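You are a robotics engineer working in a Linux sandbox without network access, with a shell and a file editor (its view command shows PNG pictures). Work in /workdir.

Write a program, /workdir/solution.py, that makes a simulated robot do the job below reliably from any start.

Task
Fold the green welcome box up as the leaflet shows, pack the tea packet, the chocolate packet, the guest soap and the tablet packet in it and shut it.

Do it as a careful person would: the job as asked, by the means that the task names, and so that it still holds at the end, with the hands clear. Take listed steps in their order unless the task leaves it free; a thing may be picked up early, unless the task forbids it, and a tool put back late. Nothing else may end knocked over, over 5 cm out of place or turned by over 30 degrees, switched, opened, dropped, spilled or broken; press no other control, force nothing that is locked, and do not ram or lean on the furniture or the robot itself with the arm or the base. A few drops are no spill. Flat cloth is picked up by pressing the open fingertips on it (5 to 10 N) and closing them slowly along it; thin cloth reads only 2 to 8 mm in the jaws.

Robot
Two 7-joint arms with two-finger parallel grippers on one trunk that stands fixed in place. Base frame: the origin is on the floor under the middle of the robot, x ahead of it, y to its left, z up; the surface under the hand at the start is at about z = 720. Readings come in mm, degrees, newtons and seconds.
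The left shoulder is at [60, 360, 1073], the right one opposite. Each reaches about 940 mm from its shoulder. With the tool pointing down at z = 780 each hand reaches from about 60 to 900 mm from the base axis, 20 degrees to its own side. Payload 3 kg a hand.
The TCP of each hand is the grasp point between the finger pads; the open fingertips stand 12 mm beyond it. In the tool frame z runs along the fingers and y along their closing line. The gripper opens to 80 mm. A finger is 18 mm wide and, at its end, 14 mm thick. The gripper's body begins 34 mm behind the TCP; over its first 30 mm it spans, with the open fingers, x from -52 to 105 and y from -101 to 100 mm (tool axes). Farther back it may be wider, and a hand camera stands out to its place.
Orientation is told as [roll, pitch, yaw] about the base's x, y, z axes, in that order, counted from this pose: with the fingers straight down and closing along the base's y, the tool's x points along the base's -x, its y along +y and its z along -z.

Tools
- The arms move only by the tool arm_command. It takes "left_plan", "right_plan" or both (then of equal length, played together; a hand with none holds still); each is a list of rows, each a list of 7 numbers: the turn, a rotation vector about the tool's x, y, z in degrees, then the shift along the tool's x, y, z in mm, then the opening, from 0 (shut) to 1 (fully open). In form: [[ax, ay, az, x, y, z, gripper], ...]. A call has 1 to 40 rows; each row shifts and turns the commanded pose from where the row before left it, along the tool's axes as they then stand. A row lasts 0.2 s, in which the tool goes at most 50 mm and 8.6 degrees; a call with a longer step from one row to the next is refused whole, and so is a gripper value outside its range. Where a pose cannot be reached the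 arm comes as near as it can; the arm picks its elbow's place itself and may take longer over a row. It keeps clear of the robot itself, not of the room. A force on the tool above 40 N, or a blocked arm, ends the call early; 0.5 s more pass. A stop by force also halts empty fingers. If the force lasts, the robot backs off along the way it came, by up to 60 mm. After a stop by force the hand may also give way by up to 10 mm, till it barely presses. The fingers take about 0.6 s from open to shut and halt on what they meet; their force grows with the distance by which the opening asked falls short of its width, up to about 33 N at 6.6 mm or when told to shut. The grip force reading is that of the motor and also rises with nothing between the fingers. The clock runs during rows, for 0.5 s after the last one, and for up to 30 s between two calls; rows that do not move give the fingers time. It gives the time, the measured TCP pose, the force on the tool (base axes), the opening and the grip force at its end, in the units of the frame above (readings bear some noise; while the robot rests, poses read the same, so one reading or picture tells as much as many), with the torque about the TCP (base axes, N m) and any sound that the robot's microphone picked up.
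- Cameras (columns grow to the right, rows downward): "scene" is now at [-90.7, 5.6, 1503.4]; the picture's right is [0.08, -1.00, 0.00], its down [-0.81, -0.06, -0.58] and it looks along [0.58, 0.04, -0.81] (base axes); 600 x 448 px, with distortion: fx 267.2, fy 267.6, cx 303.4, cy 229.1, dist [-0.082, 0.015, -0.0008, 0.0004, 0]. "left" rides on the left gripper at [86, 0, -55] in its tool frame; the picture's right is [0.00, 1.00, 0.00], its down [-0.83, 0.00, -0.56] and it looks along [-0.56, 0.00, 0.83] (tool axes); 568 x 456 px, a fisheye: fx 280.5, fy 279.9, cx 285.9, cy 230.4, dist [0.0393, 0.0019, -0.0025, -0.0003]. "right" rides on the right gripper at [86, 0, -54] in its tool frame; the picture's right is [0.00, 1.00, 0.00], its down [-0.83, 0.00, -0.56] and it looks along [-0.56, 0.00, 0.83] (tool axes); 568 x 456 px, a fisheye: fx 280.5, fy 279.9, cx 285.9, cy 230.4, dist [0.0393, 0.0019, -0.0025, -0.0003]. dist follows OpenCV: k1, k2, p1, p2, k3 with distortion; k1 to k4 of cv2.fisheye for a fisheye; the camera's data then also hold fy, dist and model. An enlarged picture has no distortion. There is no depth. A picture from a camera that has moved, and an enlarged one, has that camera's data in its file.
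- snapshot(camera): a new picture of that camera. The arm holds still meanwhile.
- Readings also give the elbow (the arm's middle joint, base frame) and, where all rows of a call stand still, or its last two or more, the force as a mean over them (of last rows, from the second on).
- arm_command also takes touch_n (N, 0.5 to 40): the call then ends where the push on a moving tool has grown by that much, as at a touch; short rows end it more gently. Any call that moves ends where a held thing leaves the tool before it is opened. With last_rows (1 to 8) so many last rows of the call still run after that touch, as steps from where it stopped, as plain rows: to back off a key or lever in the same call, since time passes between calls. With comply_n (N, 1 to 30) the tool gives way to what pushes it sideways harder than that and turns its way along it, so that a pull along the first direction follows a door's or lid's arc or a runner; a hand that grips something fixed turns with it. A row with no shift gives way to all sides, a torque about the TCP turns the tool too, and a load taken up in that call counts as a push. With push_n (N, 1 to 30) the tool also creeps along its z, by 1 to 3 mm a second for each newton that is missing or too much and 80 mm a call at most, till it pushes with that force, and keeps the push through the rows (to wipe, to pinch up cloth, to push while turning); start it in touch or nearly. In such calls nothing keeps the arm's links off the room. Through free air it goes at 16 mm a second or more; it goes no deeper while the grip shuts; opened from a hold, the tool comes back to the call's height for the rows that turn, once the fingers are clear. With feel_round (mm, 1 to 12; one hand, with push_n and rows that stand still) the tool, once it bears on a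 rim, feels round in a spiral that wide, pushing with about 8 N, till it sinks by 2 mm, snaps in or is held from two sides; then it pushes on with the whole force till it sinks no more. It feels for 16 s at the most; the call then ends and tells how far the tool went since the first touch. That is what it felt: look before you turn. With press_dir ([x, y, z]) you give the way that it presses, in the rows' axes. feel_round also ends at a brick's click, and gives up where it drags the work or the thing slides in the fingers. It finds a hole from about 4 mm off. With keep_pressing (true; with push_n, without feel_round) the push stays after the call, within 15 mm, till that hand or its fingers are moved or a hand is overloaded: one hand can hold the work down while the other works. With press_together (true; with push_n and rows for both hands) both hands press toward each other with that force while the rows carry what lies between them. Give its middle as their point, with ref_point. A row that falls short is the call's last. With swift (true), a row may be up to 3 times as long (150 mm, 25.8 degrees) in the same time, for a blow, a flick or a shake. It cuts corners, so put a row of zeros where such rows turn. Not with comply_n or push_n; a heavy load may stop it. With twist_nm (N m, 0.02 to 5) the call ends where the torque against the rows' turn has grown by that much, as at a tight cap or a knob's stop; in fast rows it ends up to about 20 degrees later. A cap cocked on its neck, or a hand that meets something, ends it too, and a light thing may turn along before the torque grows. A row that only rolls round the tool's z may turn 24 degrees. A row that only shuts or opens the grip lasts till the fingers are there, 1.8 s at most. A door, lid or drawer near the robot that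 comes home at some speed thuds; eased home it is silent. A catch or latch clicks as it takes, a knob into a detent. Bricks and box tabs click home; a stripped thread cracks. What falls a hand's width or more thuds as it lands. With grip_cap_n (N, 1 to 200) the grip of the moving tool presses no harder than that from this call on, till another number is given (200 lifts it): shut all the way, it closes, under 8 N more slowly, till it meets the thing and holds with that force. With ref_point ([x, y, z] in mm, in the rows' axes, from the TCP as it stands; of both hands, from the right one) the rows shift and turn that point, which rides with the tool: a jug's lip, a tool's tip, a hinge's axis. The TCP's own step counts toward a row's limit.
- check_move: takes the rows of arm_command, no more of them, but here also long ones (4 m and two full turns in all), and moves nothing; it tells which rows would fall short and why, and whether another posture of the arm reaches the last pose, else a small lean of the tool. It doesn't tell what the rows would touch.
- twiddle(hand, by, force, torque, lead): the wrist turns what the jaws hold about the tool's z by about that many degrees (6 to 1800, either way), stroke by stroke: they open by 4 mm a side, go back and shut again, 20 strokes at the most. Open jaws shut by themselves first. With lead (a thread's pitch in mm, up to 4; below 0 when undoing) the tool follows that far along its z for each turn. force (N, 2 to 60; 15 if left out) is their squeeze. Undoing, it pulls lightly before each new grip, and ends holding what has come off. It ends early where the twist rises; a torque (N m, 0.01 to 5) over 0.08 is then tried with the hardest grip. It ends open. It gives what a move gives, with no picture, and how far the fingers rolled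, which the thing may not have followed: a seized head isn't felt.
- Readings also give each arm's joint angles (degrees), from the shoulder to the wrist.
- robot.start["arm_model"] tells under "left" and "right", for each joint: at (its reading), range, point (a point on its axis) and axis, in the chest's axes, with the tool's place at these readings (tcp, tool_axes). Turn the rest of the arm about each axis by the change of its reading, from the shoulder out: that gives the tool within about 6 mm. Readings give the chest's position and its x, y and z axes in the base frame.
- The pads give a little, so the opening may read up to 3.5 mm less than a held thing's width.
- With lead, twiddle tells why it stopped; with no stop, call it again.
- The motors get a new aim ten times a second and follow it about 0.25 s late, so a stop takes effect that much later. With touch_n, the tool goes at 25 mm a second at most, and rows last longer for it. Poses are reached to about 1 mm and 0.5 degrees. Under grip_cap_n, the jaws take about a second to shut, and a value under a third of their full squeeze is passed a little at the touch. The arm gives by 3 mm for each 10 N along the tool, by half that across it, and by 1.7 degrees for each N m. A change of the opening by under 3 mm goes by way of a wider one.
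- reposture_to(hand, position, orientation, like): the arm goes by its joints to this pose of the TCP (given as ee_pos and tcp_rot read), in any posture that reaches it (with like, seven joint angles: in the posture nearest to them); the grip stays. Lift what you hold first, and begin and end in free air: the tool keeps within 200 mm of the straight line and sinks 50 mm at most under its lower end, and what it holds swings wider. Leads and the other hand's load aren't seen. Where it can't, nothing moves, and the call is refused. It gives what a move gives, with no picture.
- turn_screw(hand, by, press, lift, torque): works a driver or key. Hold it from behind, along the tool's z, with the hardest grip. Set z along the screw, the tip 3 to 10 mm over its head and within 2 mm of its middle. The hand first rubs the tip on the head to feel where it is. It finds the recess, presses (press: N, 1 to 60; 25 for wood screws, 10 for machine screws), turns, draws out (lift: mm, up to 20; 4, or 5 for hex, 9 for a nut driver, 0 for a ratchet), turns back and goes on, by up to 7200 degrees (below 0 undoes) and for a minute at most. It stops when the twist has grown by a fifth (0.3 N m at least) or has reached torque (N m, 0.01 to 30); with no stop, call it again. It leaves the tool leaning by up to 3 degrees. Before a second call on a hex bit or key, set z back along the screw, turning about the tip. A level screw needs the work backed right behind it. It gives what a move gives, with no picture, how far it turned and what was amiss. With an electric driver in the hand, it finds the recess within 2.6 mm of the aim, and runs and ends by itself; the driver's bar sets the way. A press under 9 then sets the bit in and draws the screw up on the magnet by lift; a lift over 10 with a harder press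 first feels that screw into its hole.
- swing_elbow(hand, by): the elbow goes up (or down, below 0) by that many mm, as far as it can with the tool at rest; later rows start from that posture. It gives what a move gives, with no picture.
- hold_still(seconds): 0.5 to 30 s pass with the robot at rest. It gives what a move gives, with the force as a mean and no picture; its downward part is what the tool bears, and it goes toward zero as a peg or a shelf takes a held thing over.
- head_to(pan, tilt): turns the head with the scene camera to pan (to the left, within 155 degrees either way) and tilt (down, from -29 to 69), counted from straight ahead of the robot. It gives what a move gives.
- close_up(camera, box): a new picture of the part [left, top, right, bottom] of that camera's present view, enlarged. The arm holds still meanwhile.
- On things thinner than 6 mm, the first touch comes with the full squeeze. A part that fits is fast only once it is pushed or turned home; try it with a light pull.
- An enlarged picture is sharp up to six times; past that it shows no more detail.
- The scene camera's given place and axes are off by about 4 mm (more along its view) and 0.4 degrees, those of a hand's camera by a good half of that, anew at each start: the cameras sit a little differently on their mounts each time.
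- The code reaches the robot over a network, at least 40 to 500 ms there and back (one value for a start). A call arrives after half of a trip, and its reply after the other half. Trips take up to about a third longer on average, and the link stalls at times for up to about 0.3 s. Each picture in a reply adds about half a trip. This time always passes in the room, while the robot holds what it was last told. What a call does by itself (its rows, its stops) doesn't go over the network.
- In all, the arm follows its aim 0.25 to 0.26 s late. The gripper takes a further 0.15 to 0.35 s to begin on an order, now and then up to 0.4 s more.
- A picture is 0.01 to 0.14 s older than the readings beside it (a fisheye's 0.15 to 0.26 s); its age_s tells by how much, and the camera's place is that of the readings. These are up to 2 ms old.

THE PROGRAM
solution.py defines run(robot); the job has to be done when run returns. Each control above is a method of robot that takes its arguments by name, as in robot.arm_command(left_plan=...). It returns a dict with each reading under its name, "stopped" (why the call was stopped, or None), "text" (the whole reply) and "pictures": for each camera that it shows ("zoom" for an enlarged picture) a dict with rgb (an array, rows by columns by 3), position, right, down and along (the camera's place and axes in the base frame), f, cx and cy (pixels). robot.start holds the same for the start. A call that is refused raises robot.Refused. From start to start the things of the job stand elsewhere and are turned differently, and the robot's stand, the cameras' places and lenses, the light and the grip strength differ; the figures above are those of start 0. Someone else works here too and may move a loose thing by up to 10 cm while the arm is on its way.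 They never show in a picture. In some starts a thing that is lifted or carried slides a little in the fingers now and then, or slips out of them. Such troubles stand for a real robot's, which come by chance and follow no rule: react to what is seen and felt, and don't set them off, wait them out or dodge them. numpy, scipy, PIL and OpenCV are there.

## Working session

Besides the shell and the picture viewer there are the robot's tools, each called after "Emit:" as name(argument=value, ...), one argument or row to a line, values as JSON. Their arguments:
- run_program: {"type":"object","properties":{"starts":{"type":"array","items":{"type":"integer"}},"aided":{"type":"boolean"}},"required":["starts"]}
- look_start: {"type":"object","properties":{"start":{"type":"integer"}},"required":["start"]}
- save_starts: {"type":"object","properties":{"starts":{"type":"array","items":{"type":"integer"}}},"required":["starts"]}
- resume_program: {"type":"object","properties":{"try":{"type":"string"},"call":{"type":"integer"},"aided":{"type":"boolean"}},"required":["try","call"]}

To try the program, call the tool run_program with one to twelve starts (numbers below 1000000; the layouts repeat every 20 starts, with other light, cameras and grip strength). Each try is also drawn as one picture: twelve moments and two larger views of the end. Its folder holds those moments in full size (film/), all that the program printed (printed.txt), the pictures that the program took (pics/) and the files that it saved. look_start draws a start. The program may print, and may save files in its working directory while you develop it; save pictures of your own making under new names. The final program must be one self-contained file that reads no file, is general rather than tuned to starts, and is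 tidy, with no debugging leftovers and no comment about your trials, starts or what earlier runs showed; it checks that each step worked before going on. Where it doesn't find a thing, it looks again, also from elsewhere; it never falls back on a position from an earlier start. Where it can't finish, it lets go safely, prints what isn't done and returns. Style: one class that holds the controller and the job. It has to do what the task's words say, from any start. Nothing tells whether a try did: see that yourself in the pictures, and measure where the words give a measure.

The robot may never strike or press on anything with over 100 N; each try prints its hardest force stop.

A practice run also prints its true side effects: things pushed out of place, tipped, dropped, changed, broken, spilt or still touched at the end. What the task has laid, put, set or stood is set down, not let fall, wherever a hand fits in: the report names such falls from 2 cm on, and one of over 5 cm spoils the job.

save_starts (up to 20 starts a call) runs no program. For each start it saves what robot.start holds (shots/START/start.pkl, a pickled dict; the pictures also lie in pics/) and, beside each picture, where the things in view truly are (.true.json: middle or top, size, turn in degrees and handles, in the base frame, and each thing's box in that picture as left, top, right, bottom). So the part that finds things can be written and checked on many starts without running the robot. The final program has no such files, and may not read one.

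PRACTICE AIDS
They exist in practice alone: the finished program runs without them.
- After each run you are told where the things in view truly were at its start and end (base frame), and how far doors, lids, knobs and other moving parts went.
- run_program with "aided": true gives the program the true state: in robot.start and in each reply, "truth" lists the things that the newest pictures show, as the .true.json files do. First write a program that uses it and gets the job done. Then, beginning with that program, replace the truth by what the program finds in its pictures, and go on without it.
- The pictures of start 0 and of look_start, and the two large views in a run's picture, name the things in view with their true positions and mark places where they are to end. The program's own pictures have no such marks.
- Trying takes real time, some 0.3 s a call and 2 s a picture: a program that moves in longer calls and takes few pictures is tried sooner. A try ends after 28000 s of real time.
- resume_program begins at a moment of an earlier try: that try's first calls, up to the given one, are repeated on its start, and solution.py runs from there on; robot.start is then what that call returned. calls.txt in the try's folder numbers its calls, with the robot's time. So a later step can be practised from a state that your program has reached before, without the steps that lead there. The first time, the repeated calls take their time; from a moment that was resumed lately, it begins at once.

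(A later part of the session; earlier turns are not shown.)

```bash
cd /workdir/dev; ls; wc -l src/*.py; cat src/a_head.py src/c_motion.py
```

```text
arm0.py
cat.py
common.py
dry.py
e1.py
e10.py
e11.py
e12.py
e13.py
e14.py
e15.py
e16.py
e17.py
e18.py
e19.py
e2.py
e20.py
e21.py
e22.py
e23.py
e24.py
e25.py
e26.py
e27.py
e28.py
e29.py
e3.py
e30.py
e31.py
e32.py
e33.py
e34.py
e35.py
e36.py
e37.py
e38.py
e39.py
e4.py
e40.py
e41.py
e42.py
e43.py
e44.py
e45.py
e46.py
e47.py
e5.py
e6.py
e7.py
e8.py
e9.py
ed.py
geo.py
geom.py
kin.py
last.sh
lg.sh
lib.py
map.py
mk.sh
mk2.sh
mk3.sh
ov.py
pk.py
poses.npy
rect.npy
rect.py
sheet.py
sm.sh
src
steps.py
sum.sh
t1.py
t10.py
t11.py
t12.py
t13.py
t14.py
t15.py
t16.py
t17.py
t18.py
t19.py
t2.py
t20.py
t21.py
t22.py
t23.py
t24.py
t25.py
t3.py
t4.py
t5.py
t6.py
t7.py
t8.py
t9.py
vt.py
x1.py
x2.py
x3.py
x4.py
x_base.py
  176 src/a_head.py
  149 src/b_pictures.py
  242 src/c_motion.py
  185 src/d_sight.py
  124 src/e_room.py
  116 src/f_packets.py
  266 src/g_walls.py
  121 src/h_lid.py
   93 src/i_job.py
 1472 total
"""Folds the green welcome box from its flat blank, packs the four packets and shuts it.

Lengths are in mm and angles in degrees. The box frame has its origin on the table under the
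middle of the bottom panel, u toward the lid, v to the left and z up. A side is +1 (left) or -1
(right): hand poses are written for the left hand and mirrored for the right one. A pose is
(position, axes, finger gap), and None leaves that part as it is.
"""
from collections import Counter
from functools import partial
from itertools import permutations

import cv2
import numpy as np
from scipy.ndimage import maximum_filter1d
from scipy.optimize import nnls
from scipy.spatial.transform import Rotation

LEFT, RIGHT = 1, -1
HAND = {LEFT: "left", RIGHT: "right"}
TABLE = 720.0
UP = np.array([0.0, 0.0, 1.0])
FINGERS_DOWN = np.diag([-1.0, 1.0, -1.0])
STAY = (None, None, None)
TIP = (0, 0, 12)
HAND_CAMERA = (86, 0, -55)
SURE_MATCH = 0.6
TRIES = 5
STANDING = 55  # the least bend of a wall that counts as folded up
FOLDING_X = 465.0  # both arms reach every side of the box here
REST = {side: np.array([470.0, 290.0 * side, 1010.0]) for side in HAND}
ELBOW_LIMIT = -430.0  # there is a wall on the robot's right

# Joint angles near which the arm has room for each kind of work.
POSTURES = {
    "plain": (10, -15, -5, 149, 0, 45, 10),
    "bottom hold": (-13, 62, 56, 119, -48, 52, -108),
    "side hold": (19, 14, 5, 147, 58, 20, -122),
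    "front edge": (22, 13, 18, 148, 16, 14, -65),
    "front push": (56, 24, 3, 154, -14, 2, 74),
    "flap edge": (56, 14, -21, 120, 6, 48, 31),
    "ears": (50, 22, -36, 142, 79, 47, -132),
    "side edge": (-24, 8, 37, 152, -14, 22, -64),
    "pinch": (22, 13, 18, 148, 16, 14, -65),
    "inward pinch": (2, 13, 39, 153, 29, 10, 102),
    "leaning pinch": (-11, 18, 50, 150, 39, 6, -92),
    "lid push": (20, 15, 10, 130, 0, 40, 20),
    "roll": (-23, 25, 36, 149, 41, 8, -31),
    "wing": (24, 20, -13, 135, 85, 62, 30),
    "flap": (24, 8, -13, 137, 81, 61, 41),
    "lid clamp": (30, 14, -18, 138, 88, 56, 34),
    "backstop": (-13, 50, 48, 99, -8, 64, -142),
    "tuck": (66, 8, -14, 144, 55, 7, 13),
}

# Ways to pinch the front wall: where along it (v), the hand's outward lean and its yaw.
GRIPS = {"pinch": (45, 10, -90), "leaning pinch": (62, 22, -90), "inward pinch": (73, 15, 90)}

# The way of a fingertip round the ears: (u, v, z) and the hand's lean (back, out, yaw).
BACK_EAR = [(76, 190, 45, 0, 35, -75), (76, 136, 30, 0, 35, -75), (52, 140, 28, 0, 30, -74),
            (38, 136, 31, 0, 29, -67), (26, 126, 32, 0, 27, -56), (18, 113, 32, 0, 23, -44),
            (15, 97, 32, -1, 20, -32), (17, 82, 32, -4, 17, -20), (25, 66, 35, -8, 20, -8)]
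BETWEEN_EARS = [(26, 150, 50, 0, 27, -56), (10, 180, 110, 0, 27, -30), (-85, 180, 90, -18, 30, 20)]
FRONT_EAR = [(-85, 175, 50, -18, 30, 20), (-82, 131, 28, -18, 30, 20), (-63, 130, 32, -15, 30, 18),
             (-51, 125, 34, -11, 30, 16), (-41, 116, 37, -7, 30, 13), (-31, 105, 38, -3, 30, 5),
             (-20, 93, 38, 0, 30, 0), (-19, 80, 38, 0, 30, 0), (-26, 67, 36, 0, 30, 0)]
AFTER_EARS = [(-22, 120, 42, 0, 30, 0), (-22, 150, 110, 0, 20, 0)]

# The way of a fingertip behind a wing: the wing's bend, the distance from its crease, the hand's turn.
WING = [(-25, 40, 0), (0, 36, 0), (20, 36, 0), (40, 36, 4), (60, 36, 10), (80, 36, 16), (100, 36, 22),
        (110, 37, 26), (120, 28, 28), (134, 28, 28)]

# name: (length, width, height), in the order of packing.
PACKETS = {
    "tea packet": (70, 50, 22),
    "chocolate packet": (80, 42, 17),
    "guest soap": (62, 40, 19),
    "tablet packet": (78, 34, 18),
}

# The colour of each packet as a range of (hue, saturation, value); the soap has none.
TINTS = {
    "tea packet": ((18, 150, 50), (32, 255, 255)),
    "chocolate packet": ((150, 110, 30), (184, 255, 255)),
    "tablet packet": ((88, 110, 30), (103, 255, 255)),
}

# The panels of the blank: parent, hinge (u for the middle ones, v for those at the sides) and
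# outline (the left half for the middle ones).
MIDDLE_PANELS = {
    "bottom": (None, 0, [(-56.5, 98.3), (56.5, 98.3)]),
    "front": ("bottom", -56.5, [(-104, 0), (-107, 8), (-114.9, 11), (-114.9, 95), (-56.5, 95)]),
    "back": ("bottom", 56.5, [(56.5, 95), (115.5, 95)]),
    "lid": ("back", 115.5, [(115.5, 87), (225, 87)]),
    "flap": ("lid", 225, [(225, 81), (255, 81), (266, 78), (274, 70), (277, 59)]),
}
SIDE_PANELS = {
    "front ear": ("front", 95, [(-59.5, 95), (-59.5, 146), (-98, 146), (-112, 122), (-112, 95)]),
    "back ear": ("back", 95, [(59.5, 95), (59.5, 146), (98, 146), (112, 122), (112, 95)]),
    "wing": ("lid", 87, [(118, 87), (122, 100), (130, 111), (145, 124), (163, 135), (199, 135), (217, 87)]),
    "outer": ("bottom", 98.3, [(-56.5, 98.3), (-56.5, 157.4), (56.5, 157.4), (56.5, 98.3)]),
    "top": ("outer", 157.4, [(-52.5, 157.4), (-52.5, 164.2), (52.5, 164.2), (52.5, 157.4)]),
    "inner": ("top", 164.2, [(-52.5, 164.2), (-50.5, 219.2), (50.5, 219.2), (52.5, 164.2)]),
}

# What is not green on a panel: height over it, outline and how much green is left there.
LID_PRINT = [(-2, [(162, -33), (139, 13), (162, 33)], 0), (-2, [(170, -58), (170, 58), (186, 58), (186, -58)], 0.5)]
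CONTENTS = [(40, [(-42, -58), (-42, 58), (36, 58), (36, -58)], 0.3)]

# The hull of the flat blank, and the point about which it turns in the least room.
BLANK_HULL = np.array([(-115, -146), (-55, -224), (55, -224), (277, -81),
                       (277, 81), (55, 224), (-55, 224), (-115, 146)], float)
BLANK_MIDDLE = np.array([56.0, 0.0])
FRICTION_RADIUS = 140.0

# Where a fingertip can push the flat blank: a point of its edge and the edge's inward normals.
PUSH_POINTS = [(np.array([u, v * side]), np.array(normals) * (1, side)) for side in HAND for u, v, normals in (
    (56.5, 145.5, [(-1, 0), (0, -1)]), (-56.5, 145.5, [(1, 0), (0, -1)]), (-114.9, 85, [(1, 0)]),
    (180, 135, [(0, -1)]), (245, 81, [(0, -1)]), (277.4, 45, [(-1, 0)]))]


def sin(angle):
    return np.sin(np.radians(angle))


def cos(angle):
    return np.cos(np.radians(angle))


def vec(*values):
    return np.array(values, float)


def spin(axes, *angles):
    """The product of turns about the named axes, taken from left to right."""
    result = np.eye(3)
    for axis, angle in zip(axes, angles):
        i, j = {"x": (1, 2), "y": (2, 0), "z": (0, 1)}[axis]
        factor = np.eye(3)
        factor[[i, i, j, j], [i, j, i, j]] = cos(angle), -sin(angle), sin(angle), cos(angle)
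        result = result @ factor
    return result


def lean(back=0, out=0, yaw=0):
    """A hand turned by yaw whose wrist leans toward the lid (back) and to its own side (out)."""
    return spin("yxz", back, -out, yaw)


def steps(start, end, size):
    """Values from just after start up to end, no more than size apart."""
    return np.linspace(start, end, int(np.ceil(abs(end - start) / size)) + 1)[1:]


def wrap(angle, period=360):
    return (angle + period / 2) % period - period / 2


def chain(lengths, bends):
    """The far end (outward, upward) and the slope of panels hinged one after the other."""
    slopes = np.cumsum(bends)
    return np.dot(lengths, cos(slopes)), np.dot(lengths, sin(slopes)), slopes[-1]


def placed(points, place):
    """Points of a thing's own plane, on the table where the thing lies at (x, y, yaw)."""
    return np.asarray(points, float) @ spin("z", place[2])[:2, :2].T + place[:2]


def rectangle(half_length, half_width):
    return np.array([(-1, -1), (1, -1), (1, 1), (-1, 1)]) * vec(half_length, half_width)


def overlap(first, second):
    """Whether two convex outlines share some area."""
    return cv2.intersectConvexConvex(np.float32(first), np.float32(second))[0] > 1



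class BoxPacker:
    """The controller of both arms and the job of folding, packing and shutting the box."""

    def __init__(self, robot):
        self.robot = robot
        self.reading = robot.start
        self.arms = {side: robot.start["arm_model"][HAND[side]] for side in HAND}
        self.aim = {}
        self.pressing = set()
        self.clicks = 0
        for side in HAND:
            self.aim[side] = (*self.measured(side), min(80.0, self.gap(side)))
        self.staging = dict(REST)  # where each arm took its posture
        self.arrival_gap = dict.fromkeys(HAND, 80.0)
        self.carried = None  # the side whose hand holds a packet
        self.place = None  # the box's (x, y, yaw)
        self.bends = dict.fromkeys(CREASES, 0.0)
        self.packets = {}  # the (x, y, yaw) of each packet on the table
        self.locked = set()  # the sides whose inner wall is home
        self.cleared = False
        self.packed = []
        self.stacks = {side: [] for side in HAND}
        self.table_edge = None
        self.leaflet = None  # a point of its foot and the direction away from the robot
        self.head_view = None
        self.head_error = np.zeros(6)
        self.other_green = None  # a head picture and what is green in it besides the box

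    # ---- Moving the arms

    def measured(self, side):
        roll, pitch, yaw = self.reading[HAND[side] + "_tcp_rot"]
        return vec(*self.reading[HAND[side] + "_ee_pos"]), spin("zyx", yaw, pitch, roll) @ FINGERS_DOWN

    def gap(self, side):
        return self.reading[HAND[side] + "_grip_width"]

    def force(self, side):
        return vec(*self.reading[HAND[side] + "_force"])

    def sync(self, side):
        """Takes the measured pose as the one from which the next move starts."""
        self.aim[side] = (*self.measured(side), self.aim[side][2])

    def move_both(self, paths, step=40, turn=8, **options):
        """Takes each hand through its list of poses; tells whether a touch or a slip ended it."""
        tracks = {side: [self.aim[side]] for side in paths}
        for poses in zip(*paths.values()):
            legs, count = {}, 1
            for side, pose in zip(paths, poses):
                start = tracks[side][-1]
                end = [old if new is None else new for old, new in zip(start, pose)]
                twist = Rotation.from_matrix(start[1].T @ end[1]).as_rotvec()
                legs[side] = start, end, twist
                rows = max(np.linalg.norm(end[0] - start[0]) / step, np.degrees(np.linalg.norm(twist)) / turn)
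                count = max(count, int(np.ceil(rows - 1e-6)))
            for side, (start, end, twist) in legs.items():
                tracks[side] += [(start[0] + t * (end[0] - start[0]),
                                  start[1] @ Rotation.from_rotvec(t * twist).as_matrix(),
                                  start[2] + t * (end[2] - start[2])) for t in steps(0, count, 1) / count]
        self.pressing -= set(paths)
        for first in range(0, len(next(iter(tracks.values()))) - 1, 40):
            plans = {}
            for side, track in tracks.items():
                part = track[first:first + 41]
                plans[HAND[side] + "_plan"] = [
                    np.r_[Rotation.from_matrix(a[1].T @ b[1]).as_rotvec(degrees=True),
                          a[1].T @ (b[0] - a[0]), np.clip(b[2] / 80, 0, 1)].tolist()
                    for a, b in zip(part, part[1:])]
            self.reading = self.robot.arm_command(**plans, **options)
            self.clicks += self.reading["text"].count("click")
            stop = self.reading["stopped"]
            if "out of reach" in self.reading["text"]:
                raise RuntimeError("the arm cannot get there")
            for side, track in tracks.items():
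                self.aim[side] = track[first:first + 41][-1]
                if stop or "push_n" in options:
                    self.sync(side)
            if stop and "touch_n" not in options and "left the tool" not in stop:
                raise RuntimeError(stop)
            if stop:
                return True
        return False

    def move(self, side, path, **options):
        return self.move_both({side: path}, **options)

    def shift(self, side, offset, **options):
        return self.move(side, [(self.aim[side][0] + offset, None, None)], **options)

    def grip(self, side, gap, **options):
        self.move(side, [(None, None, gap)], **options)

    def settle(self, side, pose, **options):
        """Moves to a pose and takes out the error that is left."""
        self.move(side, [pose, STAY], **options)
        self.sync(side)
        self.move(side, [pose, STAY], **options)

    def wait(self, seconds):
        self.reading = self.robot.hold_still(seconds=seconds)

    def push(self, side, path, newtons, direction, **options):
        """Follows a path while pushing along a direction of the base frame."""
        along = self.aim[side][1].T @ direction
        self.move(side, path, push_n=float(newtons), press_dir=along.tolist(), **options)

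    def press(self, side, newtons, forward=0, path=(STAY,) * 3, **options):
        """Presses down, and toward the lid by forward, and keeps pressing."""
        self.sync(side)
        wanted = self.axes() @ vec(forward, 0, -newtons)
        fingers = self.aim[side][1][:, 2]
        direction = wanted + (wanted @ fingers) * fingers  # the arm gives twice as much along the fingers
        direction /= np.linalg.norm(direction)
        self.push(side, path, wanted @ direction, direction, keep_pressing=True, **options)
        self.pressing.add(side)

    def ease(self, side):
        """Takes a kept push away gently."""
        if side in self.pressing:
            self.push(side, [STAY] * 3, 3, -UP)

    def joint_pose(self, side, joints):
        """The tool's position, axes and Jacobian, and the elbow, at these joint angles (radians)."""
        model = self.arms[side]
        chest = vec(*self.reading["chest position"])
        axes, points = np.array(model["axis"]), np.array(model["point"]) + chest
        turns = Rotation.from_rotvec(axes * (joints - np.radians(model["at"]))[:, None]).as_matrix()
        turned, moved = np.eye(3), np.zeros(3)
        for i, point in enumerate(points.copy()):
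            axes[i], points[i] = turned @ axes[i], turned @ point + moved
            moved = moved + turned @ (point - turns[i] @ point)
            turned = turned @ turns[i]
        tool = turned @ (model["tcp"] + chest) + moved
        jacobian = np.vstack([np.cross(axes, tool - points).T / 300, axes.T])
        return tool, turned @ np.transpose(model["tool_axes"]), jacobian, points[3]

    def joints_for(self, side, position, axes, joints, rounds=6):
        """The joint angles near the given ones that put the tool at this pose."""
        for _ in range(rounds):
            now, now_axes, jacobian, _ = self.joint_pose(side, joints)
            error = np.r_[(position - now) / 300, Rotation.from_matrix(axes @ now_axes.T).as_rotvec()]
            if np.abs(error).max() < 1e-4:
                break
            change = jacobian.T @ np.linalg.solve(jacobian @ jacobian.T + 1e-4 * np.eye(6), error)
            joints = joints + change * min(1, 0.3 / np.abs(change).max())
            joints = np.clip(joints, *np.radians(self.arms[side]["range"]).T)
        return joints

    def reposture(self, side, position, axes, joints):
        angles = Rotation.from_matrix(axes @ FINGERS_DOWN).as_euler("xyz", degrees=True)
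        self.reading = self.robot.reposture_to(hand=HAND[side], position=position.tolist(),
                                               orientation=angles.tolist(), like=np.degrees(joints).tolist())
        self.sync(side)
        if self.reading["stopped"]:
            raise RuntimeError(self.reading["stopped"])

    def park(self, *sides, rest=None):
        """Takes hands up and aside into the plain posture, out of the head camera's view of the box."""
        for side in sides:
            self.ease(side)
            self.sync(side)
            now, goal = self.aim[side][0], REST[side] if rest is None else rest
            if np.linalg.norm(now - goal) > 10:
                if now[2] < REST[side][2] - 10:
                    self.move(side, [(vec(*now[:2], max(now[2], 880)), None, None), (self.staging[side], None, None)],
                              step=49)
                self.reposture(side, goal, FINGERS_DOWN, np.radians(POSTURES["plain"]))
                self.staging[side] = REST[side]

    def reach(self, side, pose, posture):
        """Changes the arm's posture high up and aside, then comes down to a pose from above."""
        self.park(side)
        position, axes, gap = pose
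        above = vec(*position[:2], max(position[2], 880))
        aside = vec(np.clip(above[0], 420, 560), side * np.clip(side * above[1] + 50, 190, 260), REST[side][2])
        joints = self.joints_for(side, position, axes, np.radians(POSTURES[posture]), rounds=40)
        for point in np.linspace(position, above, 16):
            joints = self.joints_for(side, point, axes, joints)
        for point in np.linspace(above, aside, 30):
            staging = vec(*point[:2], aside[2])
            joints = self.joints_for(side, staging, axes, joints)
            if self.joint_pose(side, joints)[3][1] < ELBOW_LIMIT:
                break
        self.arrival_gap[side], self.staging[side] = gap, staging
        self.reposture(side, staging, axes, joints)
        self.move(side, [(above, axes, gap), pose], step=49)

    def withdraw(self, side, gap=None, distance=70):
        """Opens the fingers to a gap, if one is given, and draws the hand back along them."""
        self.ease(side)
        if gap is not None:
            self.grip(side, gap, grip_cap_n=200)
        self.sync(side)
        self.shift(side, -distance * self.aim[side][1][:, 2], step=15)

    def let_go(self):
        """Sets down what is carried and gets both hands off whatever they touch."""
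        for side in sorted(HAND, key=lambda side: side in self.pressing):
            for _ in range(3):
                try:
                    self.sync(side)
                    height = self.aim[side][0][2] - TABLE
                    if self.carried == side and self.gap(side) > 20:
                        self.shift(side, (14 - height) * UP, step=4, touch_n=2)
                    if height < 240:
                        self.withdraw(side, self.arrival_gap[side])
                    self.park(side)
                    break
                except (RuntimeError, self.robot.Refused):
                    self.pressing.discard(side)
        self.carried = None

    def axes(self):
        return spin("z", self.place[2])

    def on_table(self, point):
        """A point of the box frame in the base frame."""
        return vec(*self.place[:2], TABLE) + self.axes() @ point

    def toward(self, side, direction):
        """A direction of the box frame, mirrored to a side, in the base frame."""
        return self.axes() @ (direction * vec(1, side, 1))

    def pose(self, side, point, turn, gap, part=TIP):
        """The pose that puts a part of the hand (tool axes) at a point of the box frame."""
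        mirror = np.diag([1.0, side, 1.0])
        axes = self.axes() @ mirror @ turn @ mirror @ FINGERS_DOWN
        return self.on_table(mirror @ point) - axes @ mirror @ part, axes, gap

    def part_at(self, side, part=TIP):
        """Where in the box frame, mirrored to the left side, a part of the hand is."""
        mirror = np.diag([1.0, side, 1.0])
        position, axes = self.measured(side)
        return mirror @ self.axes().T @ (position + axes @ mirror @ part - self.on_table(np.zeros(3)))

    @staticmethod
    def upright(spot, height, yaw, gap):
        """The pose with the fingers straight down and their tips this high over a spot of the table."""
        return vec(spot[0], spot[1], TABLE + height + 12), spin("z", yaw) @ FINGERS_DOWN, gap
```

```bash
cd /workdir/dev; cat src/g_walls.py src/h_lid.py src/i_job.py
```

```text
    # ---- Folding the walls

    def hold_down(self, side, spot, turn, posture):
        """Sets the open fingertips down on a flat panel, ready to press."""
        self.reach(side, self.pose(side, vec(*spot, 25), turn, 80, (9, 0, 12)), posture)
        self.sync(side)
        self.move(side, [self.pose(side, vec(*spot, 7), turn, 80, (9, 0, 12)), STAY], step=10)
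        self.shift(side, -12 * UP, step=1, touch_n=2)

    def hold_side_panel(self, side):
        self.hold_down(side, (0, 190), lean(0, 25, -90), "side hold")

    def touch_table(self, side, pose, part):
        """Comes down from a pose just over the table until this part of the hand touches it."""
        self.settle(side, pose, step=10)
        self.sync(side)
        if not self.shift(side, -9 * UP, step=0.8, touch_n=1.5) or self.part_at(side, part)[2] > 2:
            raise RuntimeError("the fingertip did not reach the table beside the edge")

    def lift_front(self):
        """Drags the front edge up by friction, twice, so that the crease stays a little bent."""
        part, inward = (0, 14, 12), self.toward(LEFT, (1, 0, 0))

        def drag(first, last, newtons):
            self.push(LEFT, [STAY] * 5, newtons, inward)
            start = self.aim[LEFT][0]
            self.push(LEFT, [(start + 58.5 * ((cos(first) - cos(angle)) * inward + (sin(angle) - sin(first)) * UP),
                              None, None) for angle in steps(first, last, 3)], newtons, inward)
            return start

        self.hold_down(RIGHT, (30, 0), lean(23, 0, 180), "bottom hold")
        self.reach(LEFT, self.pose(LEFT, vec(-120, 26, 25), lean(0, 0, -90), 0, part), "front edge")
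        self.touch_table(LEFT, self.pose(LEFT, vec(-119, 26, 4), lean(0, 0, -90), 0, part), part)
        self.press(RIGHT, 26, -5)
        self.shift(LEFT, 2 * inward + 0.3 * UP, step=1)
        start = drag(0, 24, 10)
        for offsets in (((-7, 12),), ((-4, 1.5), (-1, 1.5))):
            self.move(LEFT, [(start + u * inward + z * UP, None, None) for u, z in offsets] + [STAY], step=8)
            self.sync(LEFT)
        drag(7, 45, 8)
        self.move(LEFT, [(start - 11 * inward + 22 * UP, None, None), (start - 11 * inward + 70 * UP, None, None)],
                  step=15)
        self.withdraw(RIGHT, distance=30)

    def fold_front(self):
        """Pushes the front wall well past upright, for it springs back."""
        def behind(angle, clearance=0):
            tilt = np.interp(angle, (15, 60, 120, 170), (0, 25, 25, 10))
            radius, overlap_z = (45, 0) if angle > 90 - tilt else (58.5, 13.5)
            u = -56.5 - radius * cos(angle) - 1.5 * sin(angle) + overlap_z * sin(tilt) - clearance
            z = 1.5 + radius * sin(angle) - 1.5 * cos(angle) - overlap_z * cos(tilt)
            return self.pose(LEFT, vec(u, -40, max(z, 3)), lean(-tilt), 0, (-9, 0, 12))

        angle = self.bends["front"]
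        self.hold_side_panel(RIGHT)
        self.reach(LEFT, behind(angle + 15, 25), "front push")
        self.settle(LEFT, behind(angle - 2, 5), step=10)
        self.press(RIGHT, 24, -2)
        self.move(LEFT, [behind(angle) for angle in steps(angle - 2, 137, 6)], step=8)
        self.wait(4)
        self.move(LEFT, [behind(angle) for angle in steps(137, 66, 11)] + [behind(66, 30)], step=10)
        self.withdraw(RIGHT, distance=30)

    def lift_edge(self, side, edge, inward, yaw, gap, lead, posture, hold, newtons, height, twists, tilt=0):
        """Drags a flat edge up with one fingertip (lead, +1 or -1), then hands it over to the other, lower one.

        Returns the part of the hand that now bears the edge, and the hand's roll."""
        lateral, half = lead * spin("z", yaw)[:, 1], gap / 2 + 14
        face = -9 * np.sign(inward @ spin("z", yaw)[:, 0])
        first, second = (face, lead * half, 12), (face, -lead * half, 12)
        roll = np.degrees(np.arcsin((height - 1.5 - 22 * sin(tilt)) / (2 * half)))
        pushing = self.toward(side, inward)

        def at(corner, rolled, twist, tilted=0):
            turns = Rotation.from_rotvec([twist * np.cross(lateral, inward), (1 - tilted) * np.cross(UP, inward),
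                                          rolled * np.cross(lateral, UP)], degrees=True).as_matrix()
            return self.pose(side, corner, turns[0] @ turns[1] @ turns[2] @ spin("z", yaw), gap, first)

        corner = vec(*edge, 0) + half * lateral - 4 * inward
        self.reach(side, at(corner + 25 * UP, -1.5, twists[0]), posture)
        self.touch_table(side, at(corner + 4 * UP, -1.5, twists[0]), first)
        table = self.part_at(side, first)[2]
        hold()
        self.shift(side, 2 * pushing + 0.3 * UP, step=1)
        self.push(side, [STAY] * 5, newtons, pushing)
        self.push(side, [at(vec(*self.part_at(side, first)[:2], table), -1.5, twists[0]), STAY], newtons, pushing)
        corner = self.part_at(side, first)
        self.push(side, [at(corner + share * height * (UP + share * inward / 12), share * (roll + 1.5) - 1.5, twists[0],
                            share * tilt) for share in steps(0, 1, 0.25)], newtons, pushing, step=3)
        corner = self.part_at(side, first)
        self.push(side, [at(corner, roll, twists[1] + 2.5, tilt),
                         at(corner - 2 * half * sin(2.5) * inward, roll, twists[1], tilt)], newtons, pushing, turn=2)
        return second, roll

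    def fold_back(self):
        """Raises the back wall with the lid, by the edge of the flap, and bends it well past upright.

        The finger leans under the edge and lets it slide down, or friction would buckle the lid's crease."""
        lid = self.bends["lid"] if self.bends["lid"] > 9 else 0

        def far_edge(angle):
            strain = min(angle / 14, 1)
            return chain((59, 109.5, 52.4), (angle, lid + (12 + 0.6 * lid) * strain, 3.5 * strain))

        def behind(angle, clearance=0):
            u, z, slope = far_edge(angle)
            tilt = np.interp(angle, (5, 14, 25, 45, 80), (15, 22, 28, 28, 0))
            along = vec(cos(max(slope, 90 - tilt)), 0, sin(max(slope, 90 - tilt)))
            beyond = min(np.interp(angle, (5, 22, 35, 60), (27, 14, 14, 20)), z - 3)
            edge = vec(56.5 + u + clearance + np.interp(angle, (35, 60), (error, 0)), np.interp(angle, (45, 80), (30, 50)), z)
            hand = spin("z", np.interp(angle, (5, 20), (2, 5))) @ lean(tilt, np.interp(angle, (14, 45), (18, 8)))
            return self.pose(LEFT, edge - beyond * along, hand, 60, (9 + beyond / 15, 44, 12))

        def swing(first, last, size):
            return [behind(angle) for angle in steps(first, last, size)]

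        self.hold_side_panel(RIGHT)
        first = error = 0
        if lid:
            self.reach(LEFT, behind(0, 16), "flap edge")
            self.settle(LEFT, behind(0, 8))
            self.press(RIGHT, 27, 2)
        else:
            self.lift_edge(LEFT, (277.4, -8), vec(-1, 0, 0), 0, 60, -1, "flap edge",
                           lambda: self.press(RIGHT, 27, 2), 2.8, 35, (3.5, -2), 15)
            first, error = 5, (self.measured(LEFT)[0] - behind(5)[0]) @ self.toward(LEFT, (1, 0, -0.27))
        self.move(LEFT, swing(first, 14, 0.7) + swing(14, 35, 1.5), step=15)
        self.move(LEFT, swing(35, 140, 4), step=15)
        self.wait(5)
        self.move(LEFT, swing(140, 58, 6), step=30)
        self.shift(LEFT, 50 * UP)
        self.withdraw(RIGHT, distance=30)

    def front_pose(self, side, grip, angle, radius, gap, v=None):
        """The fingers astride the front wall as it stands at an angle, their tips this far from its crease."""
        usual_v, out, yaw = GRIPS[grip]
        point = vec(-56.5 - radius * cos(angle), usual_v if v is None else v, 1.5 + radius * sin(angle))
        return self.pose(side, point, lean(angle - 90, out, yaw), gap)

    def pinch_front(self, side, grip, angle, radius):
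        self.reach(side, self.front_pose(side, grip, angle, 100, 38), grip)
        self.move(side, [self.front_pose(side, grip, angle, radius + 8, 38), STAY], step=15)
        self.sync(side)
        self.move(side, [self.front_pose(side, grip, angle, radius, 38), STAY], step=15)
        self.grip(side, 0, grip_cap_n=200)

    def slide_box(self):
        """Takes the box by its front wall to where both arms reach it well."""
        angle, radius = self.bends["front"], 44 if self.packed else 24
        grip = "leaning pinch" if self.packed else "pinch"
        self.pinch_front(RIGHT, grip, angle, radius)
        self.place = self.working_place()
        self.settle(RIGHT, self.front_pose(RIGHT, grip, angle, radius, 0), step=15, turn=4)
        self.withdraw(RIGHT, 38, 80)

    def fold_ears(self, side):
        """Bends the back ear and then the front ear inward, each between the open fingers."""
        def fork(*points):
            return [self.pose(side, vec(*point[:3]), lean(*point[3:]), 80, (0, 40, 12)) for point in points]

        self.hold_side_panel(-side)
        self.reach(side, *fork((76, 215, 90, 0, 35, -75)), "ears")
        self.press(-side, 24)
        for path, way_out in ((BACK_EAR, BACK_EAR[:-5:-1] + BETWEEN_EARS), (FRONT_EAR, FRONT_EAR[:-4:-1] + AFTER_EARS)):
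            self.move(side, fork(*path), step=14)
            self.wait(3)
            self.move(side, fork(*way_out), step=25)
            self.sync(side)
        self.withdraw(-side, distance=30)

    def raise_side(self, side):
        """Lifts a side panel by its edge and folds its outer wall up against the ears."""
        self.pinch_front(-side, "pinch", 70, 24)
        part, roll = self.lift_edge(side, (-11, 219.2), vec(0, -1, 0), -90, 22, 1, "side edge",
                                       lambda: self.press(-side, 14), 5, 15, (8, 2))
        u, v, z = self.part_at(side, part)
        first, radius = np.degrees(np.arctan2(15.5, v - 98.3)), np.hypot(15.5, v - 98.3)

        def behind(angle):
            reach = radius - np.interp(angle, (first, 25), (0, 3))
            point = vec(u, 98.3 + reach * cos(angle), reach * sin(angle) + z - 15.5)
            return self.pose(side, point, lean(-np.interp(angle, (25, 60), (roll, 22)), 0, -92), 22, part)

        self.move(side, [behind(angle) for angle in steps(first, 92, 3)], step=12)
        self.wait(3)
        self.move(side, [behind(angle) for angle in steps(92, 45, 8)], step=25)
        self.shift(side, self.toward(side, (10, 30, 30)))
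        self.withdraw(-side, 38, 80)

    def brace(self, side):
        """Holds the front wall square, with the palm on the ears so that they keep the back wall up too."""
        def astride(angle, radius, gap, v):
            return self.front_pose(side, "inward pinch", angle, radius, gap, v)

        def behind_lid(u, z, v=50):
            return self.pose(-side, vec(u, v, z), lean(), 0)

        self.reach(side, astride(76, 115, 36, 75), "inward pinch")
        self.settle(side, astride(76, 26, 36, 68), step=15)
        self.grip(side, 7)
        self.move(side, [astride(76, 21, 7, 70), astride(76, 21, 7, 76), STAY], step=2)
        self.move(side, [astride(76, 21, 7, 74.5), astride(76, 10, 7, 74.5)], step=1, touch_n=2)
        self.grip(side, 0, grip_cap_n=200)
        u, v, z = self.part_at(side)
        radius = np.hypot(u + 56.5, z - 1.5)
        self.move(side, [astride(84, radius, 0, v), STAY], step=3, turn=4)
        self.reach(-side, behind_lid(60, 260, 200), "lid push")
        self.move(-side, [behind_lid(160, 260), behind_lid(160, 190)])
        self.move(-side, [behind_lid(52, 195), STAY], step=15)
        self.move(side, [astride(93.5, radius, 0, v), STAY, STAY], step=3, turn=3)
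        self.press(side, 14)
        self.move(-side, [behind_lid(100, 195)], step=8)
        self.move(-side, [behind_lid(110, 260), behind_lid(0, 260, 200)])

    def roll_side(self, side):
        """Rolls the inner wall over the ears and down into the box, until its tabs click home."""
        def on_inner_wall(bends, radius):
            v, z, slope = chain((59.1, 6.75, radius), bends)
            return vec(-10, 98.3 + v + 1.5 * sin(slope), 1.5 + z - 1.5 * cos(slope))

        def pushing(bends, radius):
            point = on_inner_wall(bends, radius)
            if sum(bends) < 70:
                point = on_inner_wall(bends, 55) - (55 - radius) * vec(0, sin(20), cos(20))
            return self.pose(side, point, lean(0, 20), 52, (0, -40, 12))

        def hooking(bends, radius, out):
            point = on_inner_wall(bends, radius)
            gap = (99.8 - point[1]) / cos(out)
            return self.pose(side, point, lean(0, out), gap, (0, -gap / 2, 12))

        def squeezing(width, z, out, gap):
            return self.pose(side, vec(-10, 99.8, z), lean(0, out), gap, (0, width / 2, 12))

        if -side in self.locked:
            self.pinch_front(-side, "leaning pinch", 90, 32)
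            self.press(-side, 14)
        else:
            self.brace(-side)
        angle = min(self.bends["outer", side], 50)
        position, axes, gap = start = pushing((angle - 8, 0, 0), 43)
        self.reach(side, (position + self.toward(side, (0, 15, 30)), axes, gap), "roll")
        self.move(side, [start], step=15)
        self.sync(side)
        self.move(side, [pushing(bends, 43) for bends in ((angle + 10, 4, 4), (65, 8, 8), (80, 10, 10), (92, 12, 12),
                                                          (92, 30, 15))]
                  + [pushing((92, 45, 18), 47), hooking((90, 60, 20), 39, 20), STAY], step=10)
        self.move(side, [hooking((90, 70, 30), 41, 17), hooking((90, 80, 40), 42, 10), hooking((90, 88, 50), 42, 3),
                         STAY], step=10)
        self.clicks = 0
        self.move(side, [squeezing(31, 22, 0, 31), STAY, squeezing(24, 22, 0, 24)], step=4)
        z = 24
        for _ in range(5):
            if self.gap(side) < 11.5:
                break
            width = min(self.gap(side), 20)
            self.move(side, [squeezing(width, z, 0, 0), STAY, squeezing(width - 2, z + 1, 4, 0), STAY,
                             squeezing(width - 3, z + 1, 0, 0), STAY], step=3, turn=2)
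            z = self.part_at(side)[2]
        self.sync(side)
        self.move(side, [squeezing(self.gap(side), z, 0, 0), STAY, STAY], grip_cap_n=12)
        self.push(side, [STAY] * 10, 28, -UP)
        self.push(side, [STAY] * 3, 3, -UP)
        self.withdraw(side, 48)
        self.withdraw(-side, 36, 80)

    # ---- Shutting the lid

    def hold_box(self, side):
        """Holds the packed box by its front wall, clear of the packets and of the lid's bent parts."""
        if self.bends["wing", side] < 30:
            self.pinch_front(side, "leaning pinch", 90, 44)
        else:
            self.reach(side, self.inner_finger(side, -65, 110, 80), "pinch")
            self.move(side, [self.inner_finger(side, -48, 70, 80), self.inner_finger(side, -48, 47, 80), STAY], step=15)
            self.sync(side)
            self.move(side, [self.inner_finger(side, -47.5, 45, 18), STAY], step=8)
            self.grip(side, 0, grip_cap_n=200)
        self.press(side, 13)

    def release_box(self, side):
        if self.bends["wing", side] < 30:
            self.withdraw(side, 24, 80)
        else:
            self.withdraw(side, 18, 2)
            self.move(side, [self.inner_finger(side, -45, 47, 80), STAY, self.inner_finger(side, -45, 70, 80),
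                             self.inner_finger(side, -65, 110, 80)], step=8)
            self.shift(side, self.toward(side, (0, 200, 0)))

    def inner_finger(self, side, u, z, gap):
        """The upright hand across the front wall, placed by the finger that is inside the box."""
        return self.pose(side, vec(u, 38, z), lean(0, 0, -90), gap, (0, gap / 2, 12))

    def on_open_lid(self, u, v, z):
        """A point given for an upright lid, moved with the lid as it stands."""
        return vec(u - (z - 60.5) * sin(self.bends["lid"]), v, z)

    def fold_flap(self):
        def astride(angle, gap, v=63, radius=33):
            point = self.on_open_lid(56.5, v, 170) + radius * vec(-sin(angle), 0, cos(angle))
            return self.pose(LEFT, point, lean(-angle, 62, 90), gap)

        angle = max(self.bends["flap"], 0)
        self.hold_box(RIGHT)
        self.reach(LEFT, astride(angle, 44, 120, 50), "flap")
        self.move(LEFT, [astride(angle, 44), STAY], step=15)
        self.grip(LEFT, 0, grip_cap_n=200)
        self.move(LEFT, [astride(angle, 0) for angle in steps(angle, 95, 8)] + [STAY] * 3)
        self.move(LEFT, [astride(angle, 0) for angle in steps(95, 52, 8)]
                  + [astride(52, 32), STAY, astride(52, 32, 120, 50)], step=20)
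        self.release_box(RIGHT)

    def fold_wing(self, side):
        def behind(angle, radius, turn):
            point = self.on_open_lid(56.5 - radius * sin(angle) + 1.5 * cos(angle),
                                     87 + radius * cos(angle) + 1.5 * sin(angle), 116)
            return self.pose(side, point, spin("z", turn) @ lean(0, 62, 90), 40, (9, -20 - 14 * (angle > 90 + turn), 12))

        path = [behind(*point) for point in WING]
        self.hold_box(-side)
        self.reach(side, (path[0][0] + self.toward(side, (0, 50, 20)), *path[0][1:]), "wing")
        self.move(side, [path[0], STAY], step=15)
        self.sync(side)
        self.move(side, path[1:] + [STAY], step=10)
        self.wait(3)
        self.move(side, path[:2:-1], step=20)
        self.shift(side, self.toward(side, (0, 60, 30)))
        self.release_box(-side)

    def lower_lid(self):
        """Squeezes both wings in and swings the lid forward by them, so that they enter the box."""
        def both(*points, **options):
            def beside(side, angle, radius, v):
                point = vec(56.5 - radius * sin(angle) - 3 * cos(angle), v, 60.5 + radius * cos(angle) - 3 * sin(angle))
                turn = spin("yz", -np.interp(angle, (0, 25, 75), (0, 25, 35)), 4) @ lean(0, 55, 90)
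                return self.pose(side, point, turn, 0, (9, 0, 12))
            if options.pop("reach", False):
                for side in HAND:
                    self.reach(side, beside(side, *points[0]), "lid clamp")
            else:
                self.move_both({side: [beside(side, *point) for point in points] + [STAY] for side in HAND}, **options)

        first = float(np.clip(self.bends["lid"], 0, 40))
        both((first, 100, 135), reach=True)
        both((first, 93, 104), step=15)
        for side in HAND:
            self.sync(side)
        both((first, 93, 104), (first, 93, 84), step=4)
        both(*[(angle, np.interp(angle, (0, 2, 8, 30), (93, 91, 89.5, 88)), 84) for angle in steps(first, 70, 4)], step=8)
        self.wait(3)
        both((70, 88, 100), (62, 90, 130), step=8)

    def tuck_flap(self):
        """Bends the flap in behind the front wall and presses the lid shut, with a backstop behind the box."""
        def backstop(u, z):
            return self.pose(RIGHT, vec(u, 0, z), spin("xyz", -15, 30, 180), 80, (-9, 0, 12))

        def turned(twist):
            return spin("zxy", twist, -24, -np.interp(twist, (13, 29), (7, 0)))

        def on_flap(lid, flap):
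            slope = lid + flap
            outward = vec(cos(slope), 0, sin(slope))
            point = vec(56.5 - 109.5 * sin(lid) - 31 * sin(slope), 25, 60.5 + 109.5 * cos(lid) + 31 * cos(slope))
            point += outward * (1.5 + max(0, -14 * turned(13)[:, 1] @ outward))
            return self.pose(LEFT, point, turned(13), 80, (-9, 40, 12))

        def on_lid(lid, twist, deeper=0):
            point = vec(59.5 - 109.5 * sin(lid), -45, 62 + 109.5 * cos(lid) - deeper)
            return self.pose(LEFT, point, turned(twist), 80, (0, -40, 12))

        self.reach(RIGHT, backstop(85, 130), "backstop")
        self.move(RIGHT, [backstop(66, 44), STAY], step=20)
        self.sync(RIGHT)
        self.move(RIGHT, [backstop(58.5, 44), STAY], step=4)
        position, axes, gap = start = on_flap(41.5, 40)
        self.reach(LEFT, (position + 40 * UP, axes, gap), "tuck")
        self.move(LEFT, [start], step=10)
        for points in (((46, 52), (50, 65), (53, 80)), ((55, 92), (56, 104)), ((58, 114),), ((63, 116), (69, 114))):
            self.move(LEFT, [on_flap(*point) for point in points] + [STAY], step=6)
        self.move(LEFT, [on_lid(69, 21), STAY] + [on_lid(angle, 29) for angle in (70, 76, 83, 90)]
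                  + [STAY, on_lid(90, 29, 4), STAY], step=6, turn=4)
        self.wait(4)
        self.shift(LEFT, self.toward(LEFT, (-10, 0, 80)), step=15)
        self.shift(RIGHT, self.toward(RIGHT, (15, 0, 0)), step=8)
        self.shift(RIGHT, self.toward(RIGHT, (10, 0, 100)))

    # ---- The job

    def working_place(self):
        if self.bends["back"] > STANDING:
            return vec(FOLDING_X, 0, 0)
        if self.bends["front"] > STANDING:
            return vec(max(self.flap_limit() - 12, self.table_edge + 70), 0, 0)
        return self.starting_place()

    def out_of_place(self):
        """Whether the box lies too far from where the next step can be done."""
        x, y, yaw = self.place - self.working_place()
        if self.bends["back"] > STANDING:
            return abs(x) > 25 or abs(y) > 30 or abs(yaw) > 6
        if self.bends["front"] > STANDING:
            return not -40 < x < 12 or abs(y) > 25 or abs(yaw) > 4
        near = placed([(-128, 10), (-128, 40)], self.place)[:, 0].min()
        return (near < self.table_edge or not 350 < self.place[0] < 480 or abs(y) > 40 or abs(yaw) > 7
                or self.leaflet_room(placed(BLANK_HULL, self.place)) < 8) and self.bends["front"] < 11

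    def make_room(self):
        """Clears the folding place and brings the blank or the box onto it."""
        if not self.cleared:
            self.clear_table()
            self.cleared = True
        elif self.bends["front"] > STANDING:
            self.slide_box()
        else:
            self.slide_blank()

    def steps_left(self):
        """The steps that are not yet done, in order: name, action and the bends it should leave."""
        bends, square = self.bends, dict.fromkeys(("front", "back"), 90)
        job = [("lift the front edge", bends["front"] > 11, self.lift_front, {"front": 16}),
               ("fold the front wall", bends["front"] > STANDING, self.fold_front, {"front": 78}),
               ("fold the back wall", bends["back"] > STANDING, self.fold_back, {"back": 78, "lid": 15})]
        for side in HAND:
            ears = {(name, side): 68 for name in ("front ear", "back ear")}
            job.append((f"fold the {HAND[side]} ears", min(bends[ear] for ear in ears) > 45,
                        partial(self.fold_ears, side), ears))
        for side in HAND:
            job.append((f"raise the {HAND[side]} wall", bends["outer", side] > 22,
                        partial(self.raise_side, side), {("outer", side): 42}))
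        for side in (RIGHT, LEFT):
            wall = {(name, side): 90 for name in SIDE_PANELS if name != "wing"}
            job.append((f"roll in the {HAND[side]} wall", side in self.locked,
                        partial(self.roll_side, side), {**square, **wall}))
        job += [(f"pack the {name}", name in self.packed, partial(self.pack, name), {}) for name in PACKETS]
        lowered = bends["lid"] > 30
        job.append(("fold the flap", lowered or bends["flap"] > 30, self.fold_flap, {"flap": 47}))
        for side in HAND:
            job.append((f"fold the {HAND[side]} wing", lowered or bends["wing", side] > 55,
                        partial(self.fold_wing, side), {("wing", side): 72}))
        job.append(("lower the lid", lowered, self.lower_lid, {"lid": 42, ("wing", LEFT): 90, ("wing", RIGHT): 90}))
        job.append(("shut the lid", bends["lid"] > 84 and bends["flap"] > 80, self.tuck_flap, {"lid": 90, "flap": 90}))
        if not self.cleared or self.out_of_place() and not lowered:
            job.insert(0, ("make room", False, self.make_room, {}))
        return [(name, action, expected) for name, done, action, expected in job if not done]

    def attempt(self, name, action):
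        try:
            action()
            self.park(LEFT, RIGHT)
            return True
        except (RuntimeError, self.robot.Refused) as trouble:
            print(f"Trouble while trying to {name}: {trouble}")
            self.let_go()
            return False

    def work(self):
        """Does one step after the other, looks whether it has worked, and tries it again if not."""
        if not any(self.attempt("find the blank", self.survey) for _ in range(3)):
            print("Nothing is done: the blank and the leaflet were not found.")
            return
        tries = Counter()
        while self.steps_left():
            name, action, expected = self.steps_left()[0]
            tries[name] += 1
            if tries[name] > (3 * TRIES if name == "make room" else TRIES):
                print("Not done:", ", ".join(step[0] for step in self.steps_left()))
                return
            self.attempt(name, action)
            self.attempt("look at the box", partial(self.look_at_box, expected))
            for side in HAND:
                if self.bends["outer", side] > 82 and self.bends["top", side] + self.bends["inner", side] > 150:
                    self.locked.add(side)
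            self.bends.update({name: 90.0 for name in CREASES if self.fixed(name)})
        print("The box is folded, packed and shut.")


def run(robot):
    BoxPacker(robot).work()
```

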